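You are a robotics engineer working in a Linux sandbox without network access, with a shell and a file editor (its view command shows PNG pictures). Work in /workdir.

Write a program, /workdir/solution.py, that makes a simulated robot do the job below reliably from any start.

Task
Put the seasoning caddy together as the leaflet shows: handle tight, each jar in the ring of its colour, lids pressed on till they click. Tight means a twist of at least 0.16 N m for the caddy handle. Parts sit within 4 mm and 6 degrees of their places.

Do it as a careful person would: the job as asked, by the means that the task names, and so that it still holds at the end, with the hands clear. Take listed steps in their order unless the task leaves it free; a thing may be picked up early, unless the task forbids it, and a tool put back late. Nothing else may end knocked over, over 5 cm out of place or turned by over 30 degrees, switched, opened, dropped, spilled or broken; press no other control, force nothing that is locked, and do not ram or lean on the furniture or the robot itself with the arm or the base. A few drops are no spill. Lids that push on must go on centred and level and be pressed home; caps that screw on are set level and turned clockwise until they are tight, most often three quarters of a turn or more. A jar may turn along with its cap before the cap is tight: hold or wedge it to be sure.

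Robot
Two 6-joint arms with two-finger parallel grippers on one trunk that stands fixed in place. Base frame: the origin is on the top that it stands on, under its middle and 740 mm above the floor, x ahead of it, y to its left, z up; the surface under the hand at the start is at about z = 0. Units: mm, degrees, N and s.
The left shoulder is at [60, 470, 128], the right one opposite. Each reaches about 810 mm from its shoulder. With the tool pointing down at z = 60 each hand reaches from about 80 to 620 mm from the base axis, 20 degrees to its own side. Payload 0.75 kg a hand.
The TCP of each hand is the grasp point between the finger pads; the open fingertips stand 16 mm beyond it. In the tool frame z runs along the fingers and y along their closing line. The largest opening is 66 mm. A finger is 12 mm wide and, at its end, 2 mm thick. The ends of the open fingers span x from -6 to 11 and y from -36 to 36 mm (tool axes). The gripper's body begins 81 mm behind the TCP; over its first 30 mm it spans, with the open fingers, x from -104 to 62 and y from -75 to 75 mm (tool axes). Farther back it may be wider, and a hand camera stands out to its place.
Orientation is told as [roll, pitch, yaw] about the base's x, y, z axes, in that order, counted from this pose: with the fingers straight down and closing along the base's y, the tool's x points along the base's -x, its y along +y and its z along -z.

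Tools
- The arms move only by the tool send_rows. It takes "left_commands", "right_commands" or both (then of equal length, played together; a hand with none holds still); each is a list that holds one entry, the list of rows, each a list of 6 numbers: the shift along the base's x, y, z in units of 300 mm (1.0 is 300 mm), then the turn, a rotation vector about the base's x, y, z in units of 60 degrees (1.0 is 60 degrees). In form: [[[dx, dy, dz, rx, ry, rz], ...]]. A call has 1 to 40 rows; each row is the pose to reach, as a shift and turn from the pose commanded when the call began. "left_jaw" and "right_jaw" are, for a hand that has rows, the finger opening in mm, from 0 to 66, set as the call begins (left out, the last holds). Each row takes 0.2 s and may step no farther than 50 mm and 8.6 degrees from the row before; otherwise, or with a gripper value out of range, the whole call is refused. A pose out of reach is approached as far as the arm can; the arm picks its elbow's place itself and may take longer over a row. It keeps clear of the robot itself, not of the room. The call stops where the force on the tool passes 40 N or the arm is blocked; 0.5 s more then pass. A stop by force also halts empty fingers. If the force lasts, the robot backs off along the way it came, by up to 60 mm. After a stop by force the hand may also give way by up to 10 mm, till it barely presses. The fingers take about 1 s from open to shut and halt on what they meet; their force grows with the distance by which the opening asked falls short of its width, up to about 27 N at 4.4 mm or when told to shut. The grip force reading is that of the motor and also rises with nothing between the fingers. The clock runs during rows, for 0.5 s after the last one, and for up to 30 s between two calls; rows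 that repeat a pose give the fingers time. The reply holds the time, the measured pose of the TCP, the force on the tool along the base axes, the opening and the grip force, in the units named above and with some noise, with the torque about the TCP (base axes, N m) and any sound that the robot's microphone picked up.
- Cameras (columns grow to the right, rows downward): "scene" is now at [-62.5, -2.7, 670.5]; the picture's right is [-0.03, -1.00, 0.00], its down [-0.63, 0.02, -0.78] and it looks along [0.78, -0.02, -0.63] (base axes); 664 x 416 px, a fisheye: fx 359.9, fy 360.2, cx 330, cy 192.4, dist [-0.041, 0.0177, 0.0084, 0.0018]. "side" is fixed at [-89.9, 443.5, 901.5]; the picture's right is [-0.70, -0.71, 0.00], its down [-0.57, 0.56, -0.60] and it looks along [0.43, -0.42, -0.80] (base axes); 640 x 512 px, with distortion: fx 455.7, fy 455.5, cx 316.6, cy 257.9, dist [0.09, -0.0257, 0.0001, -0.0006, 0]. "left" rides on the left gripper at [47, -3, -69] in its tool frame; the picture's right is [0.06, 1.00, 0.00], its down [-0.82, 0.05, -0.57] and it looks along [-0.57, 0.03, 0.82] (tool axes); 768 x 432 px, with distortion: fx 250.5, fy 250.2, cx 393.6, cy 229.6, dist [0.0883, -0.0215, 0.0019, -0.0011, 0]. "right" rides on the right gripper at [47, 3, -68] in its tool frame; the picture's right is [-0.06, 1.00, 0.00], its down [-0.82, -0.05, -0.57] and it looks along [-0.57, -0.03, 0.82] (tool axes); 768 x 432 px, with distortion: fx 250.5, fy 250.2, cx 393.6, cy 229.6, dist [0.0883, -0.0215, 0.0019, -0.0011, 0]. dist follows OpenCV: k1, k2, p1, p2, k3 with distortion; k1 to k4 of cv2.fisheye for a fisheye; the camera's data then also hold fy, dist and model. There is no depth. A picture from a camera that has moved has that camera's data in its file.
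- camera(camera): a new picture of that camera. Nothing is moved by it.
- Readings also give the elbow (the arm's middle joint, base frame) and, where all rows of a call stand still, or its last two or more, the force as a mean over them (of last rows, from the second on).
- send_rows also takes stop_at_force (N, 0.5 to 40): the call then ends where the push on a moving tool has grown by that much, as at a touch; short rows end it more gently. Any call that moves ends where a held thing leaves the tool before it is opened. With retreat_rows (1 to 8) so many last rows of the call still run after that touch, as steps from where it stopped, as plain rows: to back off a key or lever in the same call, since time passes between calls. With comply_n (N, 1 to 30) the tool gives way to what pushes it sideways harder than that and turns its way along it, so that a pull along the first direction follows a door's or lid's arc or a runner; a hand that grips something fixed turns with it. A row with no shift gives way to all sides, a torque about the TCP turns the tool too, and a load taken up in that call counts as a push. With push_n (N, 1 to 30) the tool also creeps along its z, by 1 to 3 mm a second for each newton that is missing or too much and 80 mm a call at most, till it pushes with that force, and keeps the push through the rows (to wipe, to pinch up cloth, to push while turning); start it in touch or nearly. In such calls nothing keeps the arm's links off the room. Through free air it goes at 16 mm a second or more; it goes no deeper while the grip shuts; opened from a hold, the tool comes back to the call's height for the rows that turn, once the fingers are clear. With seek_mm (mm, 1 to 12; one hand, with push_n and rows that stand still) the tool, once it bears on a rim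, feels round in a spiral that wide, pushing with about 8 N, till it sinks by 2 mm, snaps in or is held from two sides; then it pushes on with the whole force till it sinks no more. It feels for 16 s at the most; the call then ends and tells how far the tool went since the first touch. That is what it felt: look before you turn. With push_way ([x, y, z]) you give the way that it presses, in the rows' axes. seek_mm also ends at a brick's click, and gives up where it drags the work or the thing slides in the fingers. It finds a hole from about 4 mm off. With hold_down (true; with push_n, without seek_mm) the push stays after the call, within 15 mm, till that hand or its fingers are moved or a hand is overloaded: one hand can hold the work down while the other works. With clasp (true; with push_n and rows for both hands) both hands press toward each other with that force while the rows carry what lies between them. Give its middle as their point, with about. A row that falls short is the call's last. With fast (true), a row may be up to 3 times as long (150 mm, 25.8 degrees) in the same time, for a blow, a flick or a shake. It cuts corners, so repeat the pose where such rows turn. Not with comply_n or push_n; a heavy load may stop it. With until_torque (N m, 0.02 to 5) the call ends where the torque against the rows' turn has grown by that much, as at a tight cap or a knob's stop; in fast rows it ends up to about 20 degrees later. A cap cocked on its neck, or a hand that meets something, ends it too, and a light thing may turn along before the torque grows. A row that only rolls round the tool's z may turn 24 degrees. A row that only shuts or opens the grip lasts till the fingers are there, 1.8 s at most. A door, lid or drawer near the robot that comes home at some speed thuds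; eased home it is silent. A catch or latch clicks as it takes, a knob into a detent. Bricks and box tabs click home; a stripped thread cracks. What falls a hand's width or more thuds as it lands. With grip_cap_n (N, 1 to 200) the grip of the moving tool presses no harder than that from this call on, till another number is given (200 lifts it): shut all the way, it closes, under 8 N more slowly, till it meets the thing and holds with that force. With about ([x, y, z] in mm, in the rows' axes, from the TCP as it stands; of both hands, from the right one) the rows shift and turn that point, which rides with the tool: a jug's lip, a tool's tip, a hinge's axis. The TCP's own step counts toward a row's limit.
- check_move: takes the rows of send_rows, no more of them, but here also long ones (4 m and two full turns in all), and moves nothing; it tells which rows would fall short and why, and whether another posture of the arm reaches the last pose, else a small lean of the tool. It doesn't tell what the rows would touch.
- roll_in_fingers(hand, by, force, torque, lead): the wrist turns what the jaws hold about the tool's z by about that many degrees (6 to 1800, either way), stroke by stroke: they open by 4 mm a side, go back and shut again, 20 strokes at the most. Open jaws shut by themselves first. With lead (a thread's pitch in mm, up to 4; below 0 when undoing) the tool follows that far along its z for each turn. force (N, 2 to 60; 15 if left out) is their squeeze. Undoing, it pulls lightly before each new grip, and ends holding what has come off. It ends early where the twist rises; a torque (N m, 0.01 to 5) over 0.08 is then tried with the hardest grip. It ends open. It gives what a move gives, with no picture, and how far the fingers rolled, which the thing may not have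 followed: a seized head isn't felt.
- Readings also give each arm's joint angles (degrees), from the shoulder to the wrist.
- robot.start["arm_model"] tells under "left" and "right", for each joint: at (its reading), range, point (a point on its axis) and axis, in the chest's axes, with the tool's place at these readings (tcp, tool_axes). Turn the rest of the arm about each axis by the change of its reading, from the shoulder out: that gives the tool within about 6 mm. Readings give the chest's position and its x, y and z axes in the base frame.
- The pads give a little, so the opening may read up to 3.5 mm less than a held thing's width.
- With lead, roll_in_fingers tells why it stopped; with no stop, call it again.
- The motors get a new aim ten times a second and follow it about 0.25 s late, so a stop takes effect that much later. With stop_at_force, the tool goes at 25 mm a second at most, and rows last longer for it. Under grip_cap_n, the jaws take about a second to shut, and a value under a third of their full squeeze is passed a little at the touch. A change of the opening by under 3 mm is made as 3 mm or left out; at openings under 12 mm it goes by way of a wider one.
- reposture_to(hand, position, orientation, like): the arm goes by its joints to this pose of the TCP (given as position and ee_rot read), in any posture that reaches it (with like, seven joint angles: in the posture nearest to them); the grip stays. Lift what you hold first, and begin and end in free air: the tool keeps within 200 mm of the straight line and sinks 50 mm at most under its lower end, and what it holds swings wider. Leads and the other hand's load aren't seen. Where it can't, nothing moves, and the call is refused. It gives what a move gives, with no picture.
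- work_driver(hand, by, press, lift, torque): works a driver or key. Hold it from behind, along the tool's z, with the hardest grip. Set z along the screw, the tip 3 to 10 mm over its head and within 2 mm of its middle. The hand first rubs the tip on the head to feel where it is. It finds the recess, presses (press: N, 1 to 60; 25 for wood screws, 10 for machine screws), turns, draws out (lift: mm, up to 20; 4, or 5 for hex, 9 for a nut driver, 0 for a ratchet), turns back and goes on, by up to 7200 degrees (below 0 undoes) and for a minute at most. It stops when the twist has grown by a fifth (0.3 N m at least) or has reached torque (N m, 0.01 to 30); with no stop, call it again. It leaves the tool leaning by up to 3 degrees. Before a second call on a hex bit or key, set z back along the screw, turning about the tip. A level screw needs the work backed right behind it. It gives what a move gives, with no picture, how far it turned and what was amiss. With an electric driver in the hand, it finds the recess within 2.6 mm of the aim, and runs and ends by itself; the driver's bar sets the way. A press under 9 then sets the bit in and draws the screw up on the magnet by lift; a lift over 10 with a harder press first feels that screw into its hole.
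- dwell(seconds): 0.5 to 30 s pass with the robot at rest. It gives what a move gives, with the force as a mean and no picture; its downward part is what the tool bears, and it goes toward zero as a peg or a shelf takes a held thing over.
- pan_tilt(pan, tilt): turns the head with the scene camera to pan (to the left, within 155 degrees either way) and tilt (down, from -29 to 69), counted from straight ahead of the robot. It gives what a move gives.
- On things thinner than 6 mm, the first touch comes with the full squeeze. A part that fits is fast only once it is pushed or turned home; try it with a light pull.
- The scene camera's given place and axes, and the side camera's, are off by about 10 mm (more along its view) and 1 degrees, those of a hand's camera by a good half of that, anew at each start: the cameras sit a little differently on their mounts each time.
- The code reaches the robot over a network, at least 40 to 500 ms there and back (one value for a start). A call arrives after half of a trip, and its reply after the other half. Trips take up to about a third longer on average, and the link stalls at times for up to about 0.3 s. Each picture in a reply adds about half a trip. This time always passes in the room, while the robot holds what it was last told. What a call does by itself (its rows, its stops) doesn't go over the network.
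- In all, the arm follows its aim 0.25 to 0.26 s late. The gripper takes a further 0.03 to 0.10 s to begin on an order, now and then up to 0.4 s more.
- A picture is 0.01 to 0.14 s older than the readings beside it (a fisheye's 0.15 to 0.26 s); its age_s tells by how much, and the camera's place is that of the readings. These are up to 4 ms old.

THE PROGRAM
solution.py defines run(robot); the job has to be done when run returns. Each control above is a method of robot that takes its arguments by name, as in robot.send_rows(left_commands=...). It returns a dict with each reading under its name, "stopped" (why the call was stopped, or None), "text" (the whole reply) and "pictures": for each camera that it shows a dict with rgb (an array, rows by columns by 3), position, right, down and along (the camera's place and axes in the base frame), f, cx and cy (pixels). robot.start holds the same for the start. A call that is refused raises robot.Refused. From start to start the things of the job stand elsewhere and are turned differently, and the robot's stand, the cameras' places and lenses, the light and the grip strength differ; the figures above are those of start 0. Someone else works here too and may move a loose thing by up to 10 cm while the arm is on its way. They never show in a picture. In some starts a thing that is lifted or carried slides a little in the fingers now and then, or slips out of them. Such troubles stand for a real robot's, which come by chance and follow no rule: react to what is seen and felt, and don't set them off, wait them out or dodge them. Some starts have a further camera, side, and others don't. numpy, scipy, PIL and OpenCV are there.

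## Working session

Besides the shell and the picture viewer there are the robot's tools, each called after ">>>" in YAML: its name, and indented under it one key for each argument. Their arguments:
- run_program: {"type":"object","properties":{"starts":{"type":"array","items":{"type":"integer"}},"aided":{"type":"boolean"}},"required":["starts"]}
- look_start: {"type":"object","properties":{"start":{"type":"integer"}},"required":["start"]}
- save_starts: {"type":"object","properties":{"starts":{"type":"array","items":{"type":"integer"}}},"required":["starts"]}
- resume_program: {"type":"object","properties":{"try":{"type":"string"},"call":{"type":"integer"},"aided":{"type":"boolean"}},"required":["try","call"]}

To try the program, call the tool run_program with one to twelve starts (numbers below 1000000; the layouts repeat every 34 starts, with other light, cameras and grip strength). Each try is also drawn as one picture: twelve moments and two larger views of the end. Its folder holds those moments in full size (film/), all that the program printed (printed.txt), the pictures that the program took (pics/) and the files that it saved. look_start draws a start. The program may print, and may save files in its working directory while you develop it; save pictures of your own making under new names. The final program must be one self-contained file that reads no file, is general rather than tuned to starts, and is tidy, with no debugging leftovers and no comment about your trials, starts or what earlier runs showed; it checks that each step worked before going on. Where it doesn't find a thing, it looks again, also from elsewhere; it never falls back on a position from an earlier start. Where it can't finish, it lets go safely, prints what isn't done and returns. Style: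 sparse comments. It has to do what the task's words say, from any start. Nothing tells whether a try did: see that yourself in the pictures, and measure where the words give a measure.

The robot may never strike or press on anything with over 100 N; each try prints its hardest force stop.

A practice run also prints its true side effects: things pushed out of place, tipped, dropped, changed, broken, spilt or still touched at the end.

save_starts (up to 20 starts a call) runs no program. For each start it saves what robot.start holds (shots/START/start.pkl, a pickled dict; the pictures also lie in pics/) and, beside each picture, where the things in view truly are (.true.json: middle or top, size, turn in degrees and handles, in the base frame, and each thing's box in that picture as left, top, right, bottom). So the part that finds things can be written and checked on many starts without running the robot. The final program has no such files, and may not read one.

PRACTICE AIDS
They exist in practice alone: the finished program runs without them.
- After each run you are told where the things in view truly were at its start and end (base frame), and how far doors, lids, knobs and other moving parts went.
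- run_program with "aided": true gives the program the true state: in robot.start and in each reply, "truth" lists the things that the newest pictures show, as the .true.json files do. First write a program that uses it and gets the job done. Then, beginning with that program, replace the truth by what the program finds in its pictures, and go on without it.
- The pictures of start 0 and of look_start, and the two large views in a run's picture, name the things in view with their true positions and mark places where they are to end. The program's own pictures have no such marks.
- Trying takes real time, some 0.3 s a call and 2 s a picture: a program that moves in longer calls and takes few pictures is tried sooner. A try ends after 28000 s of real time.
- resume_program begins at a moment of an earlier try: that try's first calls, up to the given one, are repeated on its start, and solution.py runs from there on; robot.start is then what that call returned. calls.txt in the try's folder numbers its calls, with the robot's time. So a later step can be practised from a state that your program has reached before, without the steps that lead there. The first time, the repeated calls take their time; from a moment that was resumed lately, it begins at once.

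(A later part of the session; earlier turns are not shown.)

View /workdir/view/a.png

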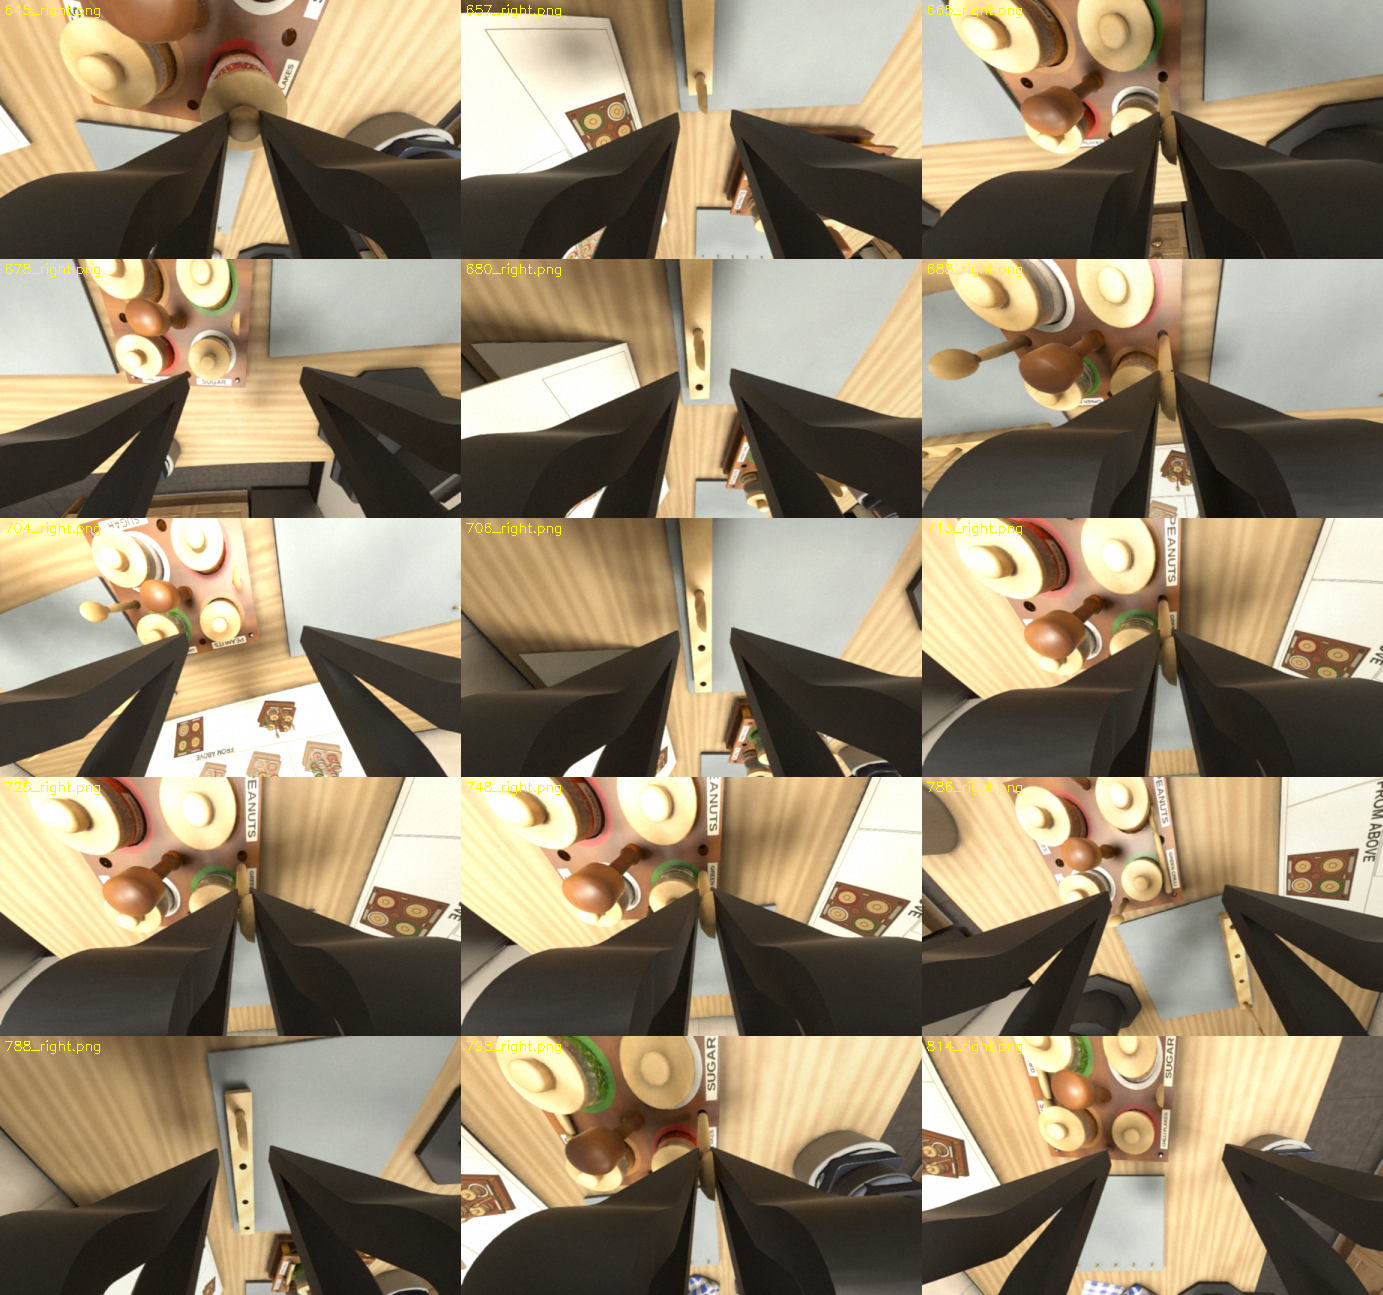

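```bash
cd /workdir && ls && wc -l src/* solution.py && cmp solution.py final_043.py
```

```text
build.py
dev
final_031.py
final_043.py
mk.py
pics
runs
shots
solution.py
src
src_bak_023
src_bak_025
src_bak_026
src_bak_029
src_bak_036
src_bak_041
start0
view
   124 src/a_geom.py
   216 src/b_arm.py
   234 src/c_view.py
   183 src/d_shapes.py
    82 src/e_rig.py
    62 src/f_room.py
   131 src/g_cell.py
   231 src/h_find.py
   290 src/i_scout.py
   348 src/j_hands.py
   186 src/k_job.py
  2052 solution.py
  4139 total
```

```bash
cd /workdir && cat src/k_job.py
```

```text
# ---------------------------------------------------------------- the job

TIGHT = 0.18  # N m, with a margin


class Job(Hands):
    def __init__(self, robot):
        super().__init__(robot)
        self.twist, self.grudges = 0.0, {kind: np.zeros((2, len(grip.holds))) for kind, grip in GRIPS.items()}
        self.kept = {}  #DBG

    def insist(self, step, tries):
        """Repeats a step till it tells that it is through, and mends what goes wrong."""
        trouble, faults = None, 0
        for _ in range(tries):
            try:
                if trouble:
                    self.recover(trouble.doubted)
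                trouble = None
                checkpoint(self)  #DBG
                if step():
                    return
            except Retry as why:
                dbg('RETRY', why)  #DBG
                trouble, faults = why, faults + 1
                if faults > 7:
                    break
        raise GiveUp(trouble or "too many tries")

    def fill(self, kind, seats):
        """Moves one thing of this kind toward its seat; tells whether all seats are filled."""
        self.find_all(kind)
        for thing in self.all_of(kind):
            if thing.seat in seats and not thing.seat.thing and thing.seat.holds(thing):
                thing.seat.thing, thing.done = thing, True
                dbg('DONE', thing.name, apart(thing.pose, thing.seat.pose)[:3], self.arms[0].clock, self.arms[1].clock)  #DBG
        if all(seat.thing for seat in seats):
            return True
        thing, seat = self.next_pair(kind, [seat for seat in seats if not seat.thing])
        if kind is not LID and seat.holds(thing):
            thing.seat = seat
        else:
            self.move(*self.plan(thing, seat))
        return False

    def move(self, thing, side, choice, seat):
        """Takes a thing and puts it on a seat. A hold that fails is the less liked from then on."""
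        arm, hold = self.arms[side], GRIPS[thing.kind].holds[choice]
        if thing is self.plate and seat.on:
            self.travel(arm, shifted(seat.pose @ hold, 60 * UP), 66)
            self.check_caddy(self.shoot(arm))
        try:
            self.take(arm, thing, hold)
            self.put(arm, seat)
        except Retry:
            self.grudges[thing.kind][side] += 1 + 4 * (np.arange(len(GRIPS[thing.kind].holds)) == choice)
            raise

    def next_pair(self, kind, seats):
        """The seat that is hardest to fill, and the handiest thing for it."""
        things = [thing for thing in self.all_of(kind) if not thing.done]
        takes = [self.take_costs(thing) for thing in things]
        pairs = []
        for seat in seats:
            puts, occupant = self.put_costs(kind, seat, things), self.occupant(kind, seat)
            options = [(min((take + puts).min(), 14 + take.min() + puts.min(), 999), i) for i, take in enumerate(takes)
                       if seat.colour in (None, things[i].colour) and occupant in (None, things[i])]
            if options:
                cost, i = min(options)
                pairs.append((np.mean([min(option[0], 60) for option in options]) if cost < 999 else -1, things[i], seat))
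        if not pairs:
            raise Retry("a " + kind.name + " is missing")
        return max(pairs, key=lambda pair: pair[0])[1:]

    def set_down(self, arm):
        """Puts the load on one of the handiest spare places."""
        thing = arm.load
        seats = self.spare_seats(thing, [arm.shoulder])
        costs = [self.costs(arm, thing.kind, seat.pose, [thing], inverse(arm.grip)[None]).min() + 50 * (seat.on is self.base)
                 for seat in seats]
        for seat in [seats[i] for i in np.argsort(costs) if np.isfinite(costs[i])][:3]:
            try:
                return self.put(arm, seat)
            except Retry:
                if not arm.load:
                    raise
        raise Retry("there is no room to set down the " + thing.name)

    def lay_down(self, arm):
        """Lowers a load where it is, till it bears, and lets go of it."""
        idle = arm.force[2]
        while arm.load:
            arm.sink(6)
            if arm.force[2] > idle + 8 or self.room(arm, arm.tool[None], self.balls(arm, arm.width))[0] < -8:
                arm.load = None
                self.free_hand(arm)

    def free_hand(self, arm):
        if arm.load:
            arm.relax()
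            arm.set_jaw(0)
            self.feel_load(arm)
            self.set_down(arm)
        elif not arm.parked:
            arm.relax()
            arm.set_jaw(max(arm.width, 20) + 10)
            arm.rise(40)

    def recover(self, doubted):
        for arm in self.arms:
            self.free_hand(arm)
        if doubted in (self.plate, self.base):
            self.find_large(doubted)
        elif doubted in self.things:
            self.find_again(doubted)

    def tighten(self):
        """Screws the handle down stroke by stroke, bearing on it so that the base stays; tells whether it is tight."""
        handle, hold = self.all_of(HANDLE)[0], pose(DOWNWARD, 86 * UP)
        arm = min(self.arms, key=lambda arm: self.costs(arm, HANDLE, handle.pose, [handle], hold[None]).min())
        self.reach_for(arm, handle, hold)
        arm.roll_to(-164)
        friction = np.mean([arm.roll_to(angle) for angle in range(-159, -143, 3)])
        for _ in range(9):
            self.shut(arm, handle, 27.5)
            arm.sink(1.5)
            twist = 0.0
            while arm.meant[5] < 136 and twist < 0.5 * TIGHT:
                if arm.roll_to(arm.meant[5] + 16) - friction > 0.6 * TIGHT:
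                    twist = np.mean([arm.roll_to(arm.meant[5] + 2) for _ in range(6)][1:]) - friction
                    dbg('  twist', arm.q[5], friction, twist, arm.force)  #DBG
            arm.set_jaw(46)
            arm.sink(-0.8)
            sure, self.twist = twist > 1.4 * TIGHT or self.twist >= TIGHT, max(self.twist, twist)
            self.check_caddy(self.shoot(arm))
            if sure:
                break
            arm.roll_to(-144)
        arm.rise(HOVER)
        handle.pose = self.base.pose @ flat(0, 0, PLATE_TOP)
        return self.twist >= TIGHT

    def steps(self):
        """The leaflet's steps: a kind of thing and its seats."""
        yield SPACER, [Seat(self.base, flat(*pin, BOARD_TOP), 36) for pin in PINS]
        yield PLATE, [Seat(self.base, flat(0, 0, PLATE_TOP), 10, 1.2)]
        yield HANDLE, [Seat(self.base, flat(0, 0, PLATE_TOP + 4), 8, 1.3)]
        yield JAR, [Seat(self.plate, flat(*ring, -WELL), WELL, 1.5, colour) for colour, ring in self.rings.items()]
        yield LID, [Seat(jar, flat(0, 0, 63), 3.5) for jar in self.all_of(JAR)]
        yield SPOON, self.spoon_seats()

    def work(self):
        """Takes the steps in their order, and goes back to an earlier one that has come undone."""
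        steps = []
        for kind, seats in self.steps():
            seats = self.kept.setdefault(kind, seats)  #DBG
            steps.append((kind, seats))
            self.insist(lambda: all(self.fill(*step) for step in steps), 10 + 4 * len(seats))
            if kind is HANDLE:
                if self.twist >= TIGHT: continue  #DBG
                self.insist(self.tighten, 3)

    def wind_up(self):
        """Frees the hands, takes them out of the way and tells what isn't done."""
        for step, arm in itertools.product((self.free_hand, self.lay_down, self.park), self.arms):
            try:
                step(arm)
            except Retry as why:
                print(f"The {arm.side} hand: {why}")
        for kind in (SPACER, PLATE, HANDLE, JAR, LID, SPOON):
            short = max(self.LOOSE.count(kind), 1) - sum(thing.done for thing in self.all_of(kind))
            if short:
                print(f"Not done: {short} x {kind.name}")
        if self.twist < TIGHT:
            print("Not done: the handle isn't tight")


def run(robot):
    job = Job(robot)
    try:
        job.take_stock()
        job.work()
    except (GiveUp, Retry) as why:
        print("Can't go on:", why)
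    finally:
        job.wind_up()
```

```bash
cd /workdir && cat src/j_hands.py
```

```text
# ---------------------------------------------------------------- taking and putting

class Grip:
    """How a kind of thing is held: a point of it lies between the pads at some depth of the fingers."""

    def __init__(self, point, depth, width, opening, pitches, frames=None, foot=((0, 0, 0),), hiding=0.0, sideways=0.0):
        self.width, self.opening, self.narrow, self.foot = width, opening, width + 8, foot
        self.pad = np.array([3.0, 0, depth])
        holds = pose(tool_turn(0, pitches), point) @ flat(*-self.pad)
        self.holds = holds if frames is None else np.concatenate([frame @ holds for frame in frames])
        blind = hiding * np.maximum(-pitches - 7.5, 0) + sideways * (np.abs(pitches) > 35)
        self.blind = np.resize(blind, len(self.holds))  # the cost of a hold that shows the foot badly
        self.turns = pose(spin(2, np.arange(0, 360, 15) if frames is None else np.zeros(1)))


STEEP, FLAT = np.arange(-30, 31, 7.5), np.r_[np.arange(-90, -37, 7.5), np.arange(37.5, 91, 7.5)]
GRIPS = {
    SPACER: Grip((0, 0, 15), 12, 16, 36, np.r_[STEEP, FLAT], hiding=0.03),
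    HANDLE: Grip((0, 0, 32), 12, 12, 46, FLAT[np.abs(FLAT) > 40], hiding=2),
    JAR: Grip((0, 0, 52), 8, 52, 66, np.r_[STEEP, FLAT], sideways=60),
    LID: Grip((0, 0, 19.5), 11.5, 17.6, 40, STEEP),
    SPOON: Grip((0, 0, 85), 8, 9, 30, STEEP, [flat(0, 0, 0, a) for a in (90, -90)], hiding=1),
    PLATE: Grip((0, 0, -3), 10, 30, 52, STEEP, [flat(*42 * side, 0, bearing(side) + a) for side in SIDES for a in (0, 180)],
                np.c_[PINS, np.zeros(4)]),
}
GRIPS[SPACER].turns = np.concatenate([GRIPS[SPACER].turns, pose(spin(1, 180), 26 * UP) @ GRIPS[SPACER].turns])
HOVER = 50.0


def squared_up(kind, M):
    """The pose of a round thing that leans, turned on its axis so that its y is level."""
    if kind in (PLATE, SPOON) or not 3 < lean_of(M) < 177:
        return M
    return pose(spin(2, bearing(M[:3, 2])) @ spin(1, lean_of(M)), M[:3, 3])


def next_probe(misses, play):
    """The likeliest offset of a hole, given the offsets at which it was missed."""
    spots = grid(6, 0.5)
    odds = (1 + (norm(spots) / 2) ** 2) ** -2
    for miss in misses:
        odds *= 1 - 0.9 / (1 + (norm(spots - miss) / play) ** 4)
    return spots[np.argmax(odds @ (1 / (1 + (norm(spots[:, None] - spots) / play) ** 4)))]


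class Planner(Scout):
    """Chooses arms, holds and places to set things down in between."""

    def costs(self, arm, kind, M, without, holds=None, rise=HOVER, tight=False):
        """What each hold costs at each turn of a thing at this pose; infinite where it can't be had."""
        grip = GRIPS[kind]
        T = M @ grip.turns @ (grip.holds if holds is None else holds)[:, None]
        shape, T = T.shape[:2], T.reshape(-1, 4, 4)
        slack = np.minimum(arm.slack(T), arm.slack(shifted(T, rise * UP)) + 6)
        tilt, heel = 180 - lean_of(T), np.degrees(np.arcsin(np.abs(T[:, 2, 1]).clip(0, 1)))
        cost, fit = np.full(len(T), np.inf), (slack > 1) & (tilt < 61) & (heel < 30)
        if fit.any():
            T, balls = T[fit], hand_balls(grip.narrow if tight else grip.opening)
            room = [self.room(arm, shifted(T, z * UP), balls, without) for z in (0, 6, 22, rise)]
            own = np.min([clearance(arm, shifted(T, z * UP), balls, [Thing(kind, M)]) for z in (3, 15, 30)], 0)
            free = np.minimum(np.min(room[1:], 0), 13 if kind is PLATE or arm.load else own + 4)
            graze = np.maximum(2 - np.minimum(room[0] + 2.5, free), 0)
            cost[fit] = np.where(graze <= 3 * tight, 0.25 * np.maximum(8 - free, 0) ** 2 + 5 * graze ** 2 + 60 * tight, np.inf)
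            cost[fit] += 0.15 * np.maximum(10 - foot_room(arm, T, grip.narrow), 0) ** 2
        cost += 0.02 * np.maximum(18 - slack, 0) ** 2 + (tilt / 20) ** 2 + (heel / 8) ** 2
        return cost.reshape(shape)

    def take_costs(self, thing, without=()):
        """The costs of each arm's holds on a thing. Where it is hemmed in, the fingers open only a little."""
        M = squared_up(thing.kind, thing.pose)
        for tight in (False, True):
            costs = np.array([self.costs(arm, thing.kind, M, [thing, *without], tight=tight).min(1) for arm in self.arms])
            if np.isfinite(costs.min()):
                break
        return costs + self.grudges[thing.kind]

    def put_costs(self, kind, seat, without=()):
        costs = [self.costs(arm, kind, seat.pose, without, rise=max(seat.entry + 25, 40)).min(1) for arm in self.arms]
        return np.array(costs) + GRIPS[kind].blind * bool(seat.on)

    def free_spots(self, thing, r, near, count):
        """Level places on the table or a mat with this much room around, the handiest to some points first."""
        spots = patch((110, 500), (-420, 420), 15)
        others = [other for other in self.things if other is not thing]
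        under = tops(others, spots[:, None] + circle(r + 8, 5, gap=10)[:, :3])
        spots[:, 2] = np.minimum(under.max(1), MAT_TOP)
        low = np.min(gaps(others, spots[:, None] + np.vstack([circle(r + 14, 7, gap=8), circle(r / 2, 7)])[:, :3]), 1)
        cost = sum(np.maximum(norm(spots[:, :2] - point[:2]) - 400, 0) ** 2 for point in near) / 100
        cost += 4 * np.maximum(60 - gaps(others, spots + 60 * UP, 90.0), 0) + 0.05 * norm(spots - self.base.pose[:3, 3])
        cost[(np.ptp(under, axis=1) > 0) | (low < 6) | (norm(spots - thing.middle) < 60)] = np.inf
        best = []
        while len(best) < count and np.isfinite(cost.min()):
            best.append(flat(*spots[cost.argmin()]))
            cost[norm(spots - spots[cost.argmin()]) < 50] = np.inf
        return best

    def spoon_seats(self):
        return [Seat(self.plate, flat(*hole, -WELL, bearing(hole)), WELL, 1.0) for hole in SPOON_HOLES]

    def spare_seats(self, thing, near):
        """Places where a thing can be set down for a while."""
        kind = thing.kind
        if kind is PLATE:
            return [Seat(None, thing.pose @ flat(0, 0, 0, a)) for a in (0, 90, 180, 270)] + [
                Seat(self.base, flat(0, 0, PLATE_TOP, a), 10) for a in (90, 180, 270)]
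        if kind is SPOON:
            return [seat for seat in self.spoon_seats() if self.occupant(kind, seat) in (None, thing)]
        poses = self.free_spots(thing, kind.high[0], near, 5) if kind is not HANDLE else []
        if kind is HANDLE or kind is not LID and abs(thing.pose[2, 2]) < 0.7:
            spots = self.free_spots(thing, max(kind.middle[2], 1.5 * kind.high[0]), near, 3)
            poses += [spot @ laid(kind, a) for spot in spots for a in range(0, 360, 45)]
        return [Seat(None, M) for M in poses]

    def level_seat(self, thing, takes):
        """The handiest place to stand a thing up."""
        def cost(seat):
            puts = self.put_costs(thing.kind, seat, [thing])
            return min((takes + puts).min(), 200 + puts.min())

        seats = [Seat(None, M) for M in self.free_spots(thing, thing.kind.high[0], [self.arms[takes.min(1).argmin()].shoulder], 8)]
        if not seats:
            raise Retry("there is no room to stand the " + thing.name + " up")
        return min(seats, key=cost)

    def plan(self, thing, seat):
        """The thing to move, the arm and hold for it, and where it goes: to its seat, or down for a better hold."""
        takes = self.take_costs(thing)
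        if thing.kind is JAR and lean_of(thing.pose) > 5:
            seat = self.level_seat(thing, takes)
        puts = self.put_costs(thing.kind, seat, [thing])
        best = ((takes + puts).min(), takes + puts, seat)
        if 12 + takes.min() + puts.min() < best[0]:
            near = [self.arms[costs.min(1).argmin()].shoulder for costs in (takes, puts)]
            for spare in self.spare_seats(thing, near):
                between = self.put_costs(thing.kind, spare, [thing])
                cost = 12 + (takes + between).min() + min((between + puts).min(), 100 + between.min())
                if cost < best[0]:
                    best = (cost, takes + between, spare)
        if best[0] > 60 and thing.kind is not PLATE:
            thing, best = self.make_room(thing, puts) or (thing, best)
        if not np.isfinite(best[0]):
            raise Retry("no hold on the " + thing.name + " gets it to its place", thing)
        side, hold = np.unravel_index(best[1].argmin(), best[1].shape)
        dbg('plan', thing.name, thing.middle, lean_of(thing.pose), self.arms[side].side, 'hold', hold, 'cost', best[0], takes.min(), puts.min(), 'to', best[2].pose[:3, 3], lean_of(best[2].pose), best[2] is seat)  #DBG
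        return thing, side, hold, best[2]

    def make_room(self, thing, puts):
        """A neighbour that is in the way of a good hold on a thing, and a plan to set it aside."""
        def worth(takes):
            return min((takes + puts).min(), 40 + takes.min(), 999)

        now = worth(self.take_costs(thing))
        others = [other for other in self.all_of(SPACER, HANDLE, JAR, LID) if other is not thing and not other.done]
        for other in sorted(others, key=lambda other: norm(other.middle - thing.middle))[:3]:
            if worth(self.take_costs(thing, [other])) < now - 20:
                takes = self.take_costs(other)
                options = [(takes + self.put_costs(other.kind, spare, [other]), spare) for spare in self.spare_seats(other, [other.middle])
                           if norm(spare.pose[:3, 3] - thing.middle) > 110]
                best = min(((costs.min(), costs, spare) for costs, spare in options), key=lambda option: option[0], default=(np.inf,))
                if np.isfinite(best[0]):
                    return other, best

    def best_turn(self, arm, kind, M, hold, without, rise=HOVER, tight=False):
        turns = GRIPS[kind].turns
        cost = self.costs(arm, kind, M, without, hold[None], rise, tight)[0] + np.abs(arm.joints(M @ turns @ hold)[:, 5] - arm.q[5]) / 120
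        if not np.isfinite(cost.min()):
            raise Retry("no free hold on the " + kind.name)
        return turns[cost.argmin()]


class Hands(Planner):
    """Takes things and puts them on their seats, guided by the hand's camera."""

    def spot(self, thing, view, strict=False):
        """Corrects the pose of a thing from a close view."""
        eye = view.pose[:3, 3]
        for other in self.all_of(JAR, LID, HANDLE, SPOON):
            if other is not thing and (thing.kind is PLATE or norm(other.middle - eye) < norm(thing.middle - eye) - 30):
                view.hide_thing(other.kind, other.pose)
        least, score = {SPOON: 0.12, JAR: 0.48 if strict else 0.36}.get(thing.kind, 0.25), -1
        free = np.r_[np.ones(5), 0.01 if thing.kind is SPOON else 1]  # seen edge-on, a spoon doesn't show its turn
        if thing.seat and thing.seat.on:
            score, M = examine(thing.kind, [thing.pose], [view], 1, free * (0.8 if thing.kind is JAR else 2))
        if score < min(1.4 * least, 0.5):
            score, M = examine(thing.kind, [thing.pose], [view], 4 if thing.kind is SPOON else 10, free * 3, 5)
        dbg('  spot', thing.name, score, apart(M, thing.pose), versus(thing.kind, M))  #DBG
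        show(view, 'spot', (thing.kind.shape, M))  #DBG
        if score < least:
            raise Retry("the " + thing.name + " is not where it was thought to be", thing)
        thing.pose = M

    def reach_for(self, arm, thing, hold):
        """Brings the open fingers around a thing."""
        kind, grip = thing.kind, GRIPS[thing.kind]
        thing.pose = squared_up(kind, thing.pose)
        tight = np.isinf(self.costs(arm, kind, thing.pose, [thing], hold[None]).min())
        thing.pose = thing.pose @ self.best_turn(arm, kind, thing.pose, hold, [thing], tight=tight)
        T, out = thing.pose @ hold, unit((thing.middle - arm.shoulder) * [1, 1, 0])
        aside = np.clip(8 - foot_room(arm, T, grip.opening), 0, 25)
        self.travel(arm, shifted(T, aside * out + HOVER * UP), grip.opening)
        self.spot(thing, self.shoot(arm))
        T = thing.pose @ hold
        if tight or aside > 2:
            arm.set_jaw(grip.narrow)
            T = shifted(T, np.clip(6 - foot_room(arm, T, grip.narrow), 0, 4) * (out - T[:3, 1] * (out @ T[:3, 1])) * [1, 1, 0])
        arm.follow(np.array([shifted(T, z * UP) for z in (36, 24, 14)]))
        arm.arrive(shifted(T, 3.5 * UP), [grip.pad], 1.3, 3, 0.6)
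        if arm.force[2] < BUMP:
            arm.sink_to(T)
        if norm(apart(arm.tool, T)[:3]) > 6 or arm.force[2] > BUMP:
            raise Retry("the fingers don't get around the " + thing.name, thing)

    @staticmethod
    def shut(arm, thing, width):
        arm.set_jaw(0)
        if abs(arm.width + 1.5 - width) > 4.5:
            raise Retry("the fingers missed the " + thing.name, thing)

    def take(self, arm, thing, hold):
        self.reach_for(arm, thing, hold)
        T, pad = thing.pose @ hold, flat(*GRIPS[thing.kind].pad)
        self.shut(arm, thing, GRIPS[thing.kind].width)
        dbg('  closed', arm.width, twist(inverse(T) @ arm.tool))  #DBG
        stray = twist(inverse(arm.tool @ pad) @ T @ pad) * [1, 0, 1, 0, 1, 0]
        thing.seat = None
        arm.load, arm.grip = thing, pad @ untwist(stray) @ inverse(hold @ pad)
        arm.rise(HOVER)
        self.feel_load(arm)

    @staticmethod
    def feel_load(arm):
        thing = arm.load
        if arm.width < GRIPS[thing.kind].width - 6:
            arm.load = None
            thing.pose = shifted(thing.pose, (carry(arm.tool @ arm.grip, thing.kind.middle) - thing.middle) * [1, 1, 0])
            raise Retry("the " + thing.name + " has slipped out of the fingers", thing)

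    def check_load(self, arm, view, doubt):
        """Measures how the load sits in the fingers. In doubt, it may have slid or tipped by much."""
        self.feel_load(arm)
        kind, tool = arm.load.kind, arm.tool
        frame, M = tool @ flat(*GRIPS[kind].pad), tool @ arm.grip
        heels = np.arange(-8, 9, 4) if kind in (JAR, LID) else np.zeros(1)
        tips = frame @ pose((spin(0, heels)[:, None] @ spin(1, np.arange(-16, 17, 2))).reshape(-1, 3, 3)) @ inverse(frame) @ M
        if kind is SPOON:
            shown = stick_alone(view, M)
            guesses = peaks(kind.held, tips, [shown], np.outer(np.arange(-3, 3.1, 0.5), tool[:3, 1]), 1.2, 1)
            spread, lead = [0.7, 1, 0.7, 2, 3, 1], 1.0
        else:
            shown = view
            guesses = peaks(kind.held, tips, [shown], grid(12, 1) @ tool[:3, [0, 2, 1]].T, 2.0, 10)
            spread, lead = [2, 0.7, 2, 1.5, 4, 3], 1.25 if doubt else 1.5
        fits = [Fit(kind.held, M, [shown], [1, 0.7, 1, 1, 2, 3], (4, 3, 2, 1.5), frame),
                max((Fit(kind.held, guess, [shown], spread, (4, 3, 2, 1.5), frame) for _, guess in guesses), key=lambda fit: fit.support)]
        found = fits[int(fits[1].support > lead * fits[0].support)].pose
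        dbg('  load', arm.width, *[x for fit in fits for x in (fit.share, fit.count, twist(inverse(frame) @ fit.pose @ inverse(M) @ frame))], 'alt' * (found is not fits[0].pose), versus(kind, found))  #DBG
        show(view, 'load', (kind.held, found))  #DBG
        arm.grip = inverse(tool) @ found
        view.hide_thing(kind, found)

    def check_caddy(self, view):
        """Corrects the pose of the caddy from a close view."""
        shown, shape = self.caddy()
        moved = search(shape, [shown.pose @ flat(0, 0, 0, a) for a in range(-6, 7, 2)], [view], grid(8, 1), 1.2)[1]
        fits = [Fit(shape, M, [view], [2, 2, 0.7, 0.15, 0.15, 0.7], (4, 3, 2, 1.5)) for M in (shown.pose, moved)]
        fit = fits[int(fits[1].share > fits[0].share + 0.12)]
        dbg('  caddy', *[x for fit in fits for x in (fit.share, fit.count, apart(fit.pose, shown.pose))], versus(shown.kind, fit.pose))  #DBG
        show(view, 'caddy', (shape, fit.pose))  #DBG
        if fit.count > 40 and fit.share < 0.3:
            raise Retry("the caddy is not where it was", self.base)
        if fit.count > 40:
            self.move_caddy(levelled(fit.pose) @ inverse(shown.pose) @ self.base.pose)

    def line_up(self, arm, seat, turned, doubt):
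        """Holds the load over its seat and measures both; tells by how far the aim had to be mended."""
        thing = arm.load
        self.travel(arm, shifted(seat.pose @ turned @ inverse(arm.grip), (seat.entry + 22) * UP))
        view, before = self.shoot(arm), inverse(seat.pose) @ arm.tool @ arm.grip
        self.check_load(arm, view, doubt)
        if seat.on and thing is not self.plate:
            self.check_caddy(view)
        return norm(apart(inverse(seat.pose) @ arm.tool @ arm.grip, before)[:2])

    def put(self, arm, seat):
        """Feels for the seat with the load, and looks anew after every few misses."""
        thing, misses, arm.clicked = arm.load, [], False
        turned = self.best_turn(arm, thing.kind, seat.pose, inverse(arm.grip), [thing], seat.entry + 25)
        for attempt in range(14):
            if attempt in (0, 2, 6, 10) and self.line_up(arm, seat, turned, attempt > 0) > 1.2:
                misses = []
            T, foot = seat.pose @ turned @ inverse(arm.grip), carry(arm.grip @ inverse(turned), GRIPS[thing.kind].foot)
            aim = shifted(T, next_probe(misses, seat.play))
            arm.arrive(shifted(aim, (seat.entry + 4) * UP), foot, 0.6 * seat.play if seat.on else 3.0)
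            touch = self.lower(arm, aim, seat.entry, 3.5 if thing.kind is JAR else 5.5)
            miss = np.mean(carry(touch, foot) - carry(T, foot), 0)
            dbg('   probe', aim[:2, 3] - T[:2, 3], miss - seat.entry * UP)  #DBG
            home = miss[2] < max(seat.entry - {SPACER: 10, JAR: 25}.get(thing.kind, 20), 3.5)
            if not seat.on or (self.press(arm, home) if thing.kind is LID else home):
                return self.let_go(arm, seat, turned)
            misses.append(miss * [1, 1, 0])
            arm.rise(max(seat.entry + 8 - miss[2], 4), learn=0.0)
            if miss[2] > seat.entry + 12:
                raise Retry("something is in the way of the " + thing.name, seat.on)
            if thing.kind is SPOON and 1.5 < abs(miss[2] - seat.entry) < 10:
                arm.grip = arm.grip @ flat(0, 0, seat.entry - miss[2])
        raise Retry("the " + thing.name + " doesn't go into its place", self.base)

    @staticmethod
    def lower(arm, home, entry, push):
        """Lowers the hand step by step, gently at the entry and at home, till the load bears; gives the pose of the first touch."""
        high, idle, poses = entry + 4, arm.force[2], []
        lead = arm.tool[:3, 3] - home[:3, 3] - high * UP
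        if lead[2] > 3 and idle > BUMP:
            return arm.tool
        while high > -10:
            high -= 3.5 if high > entry - 5 else np.clip(high - 2, 3.5, 9)
            arm.sink_to(shifted(home, high * UP))
            now, lag = arm.tool[2, 3] - home[2, 3], arm.tool[:3, 3] - home[:3, 3] - high * UP - lead
            poses.append(arm.tool)
            dbg('    sink', high, now, arm.force - idle * UP, (arm.tool - home)[:2, 3])  #DBG
            if arm.force[2] - idle > (push if now > 2 else 3.5) or lag[2] > (7 if now > 2 else 4) or norm(lag[:2]) > 6:
                break
        return next(T for T in poses if T[2, 3] < poses[-1][2, 3] + 1)

    @staticmethod
    def press(arm, home):
        """Presses ever harder on what is nearly home; tells whether it has clicked in."""
        for _ in range(14 * home):
            if arm.clicked or norm(arm.force) > 34 or arm.push(2.5)["stopped"]:
                break
            dbg('    press', arm.tool[:3, 3], arm.force, 'snap' * arm.clicked)  #DBG
        return arm.clicked

    def let_go(self, arm, seat, turned):
        thing, arm.load = arm.load, None
        thing.seat, thing.pose = seat, seat.pose @ turned
        if thing.kind is LID and seat.on:
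            seat.thing, thing.done = thing, True
        arm.relax()
        arm.set_jaw(GRIPS[thing.kind].opening)
        arm.rise(HOVER)
        if thing.kind is SPOON:
            M = self.look_on(seat, SPOON, self.look(thing.middle + 40 * UP, 170, 25 * seat.pose[:2, 0], [arm]))
            if M is None:
                raise Retry("the spoon doesn't show in its hole", thing)
            thing.pose = M
        elif not thing.done:
            self.spot(thing, self.shoot(arm), strict=True)
```

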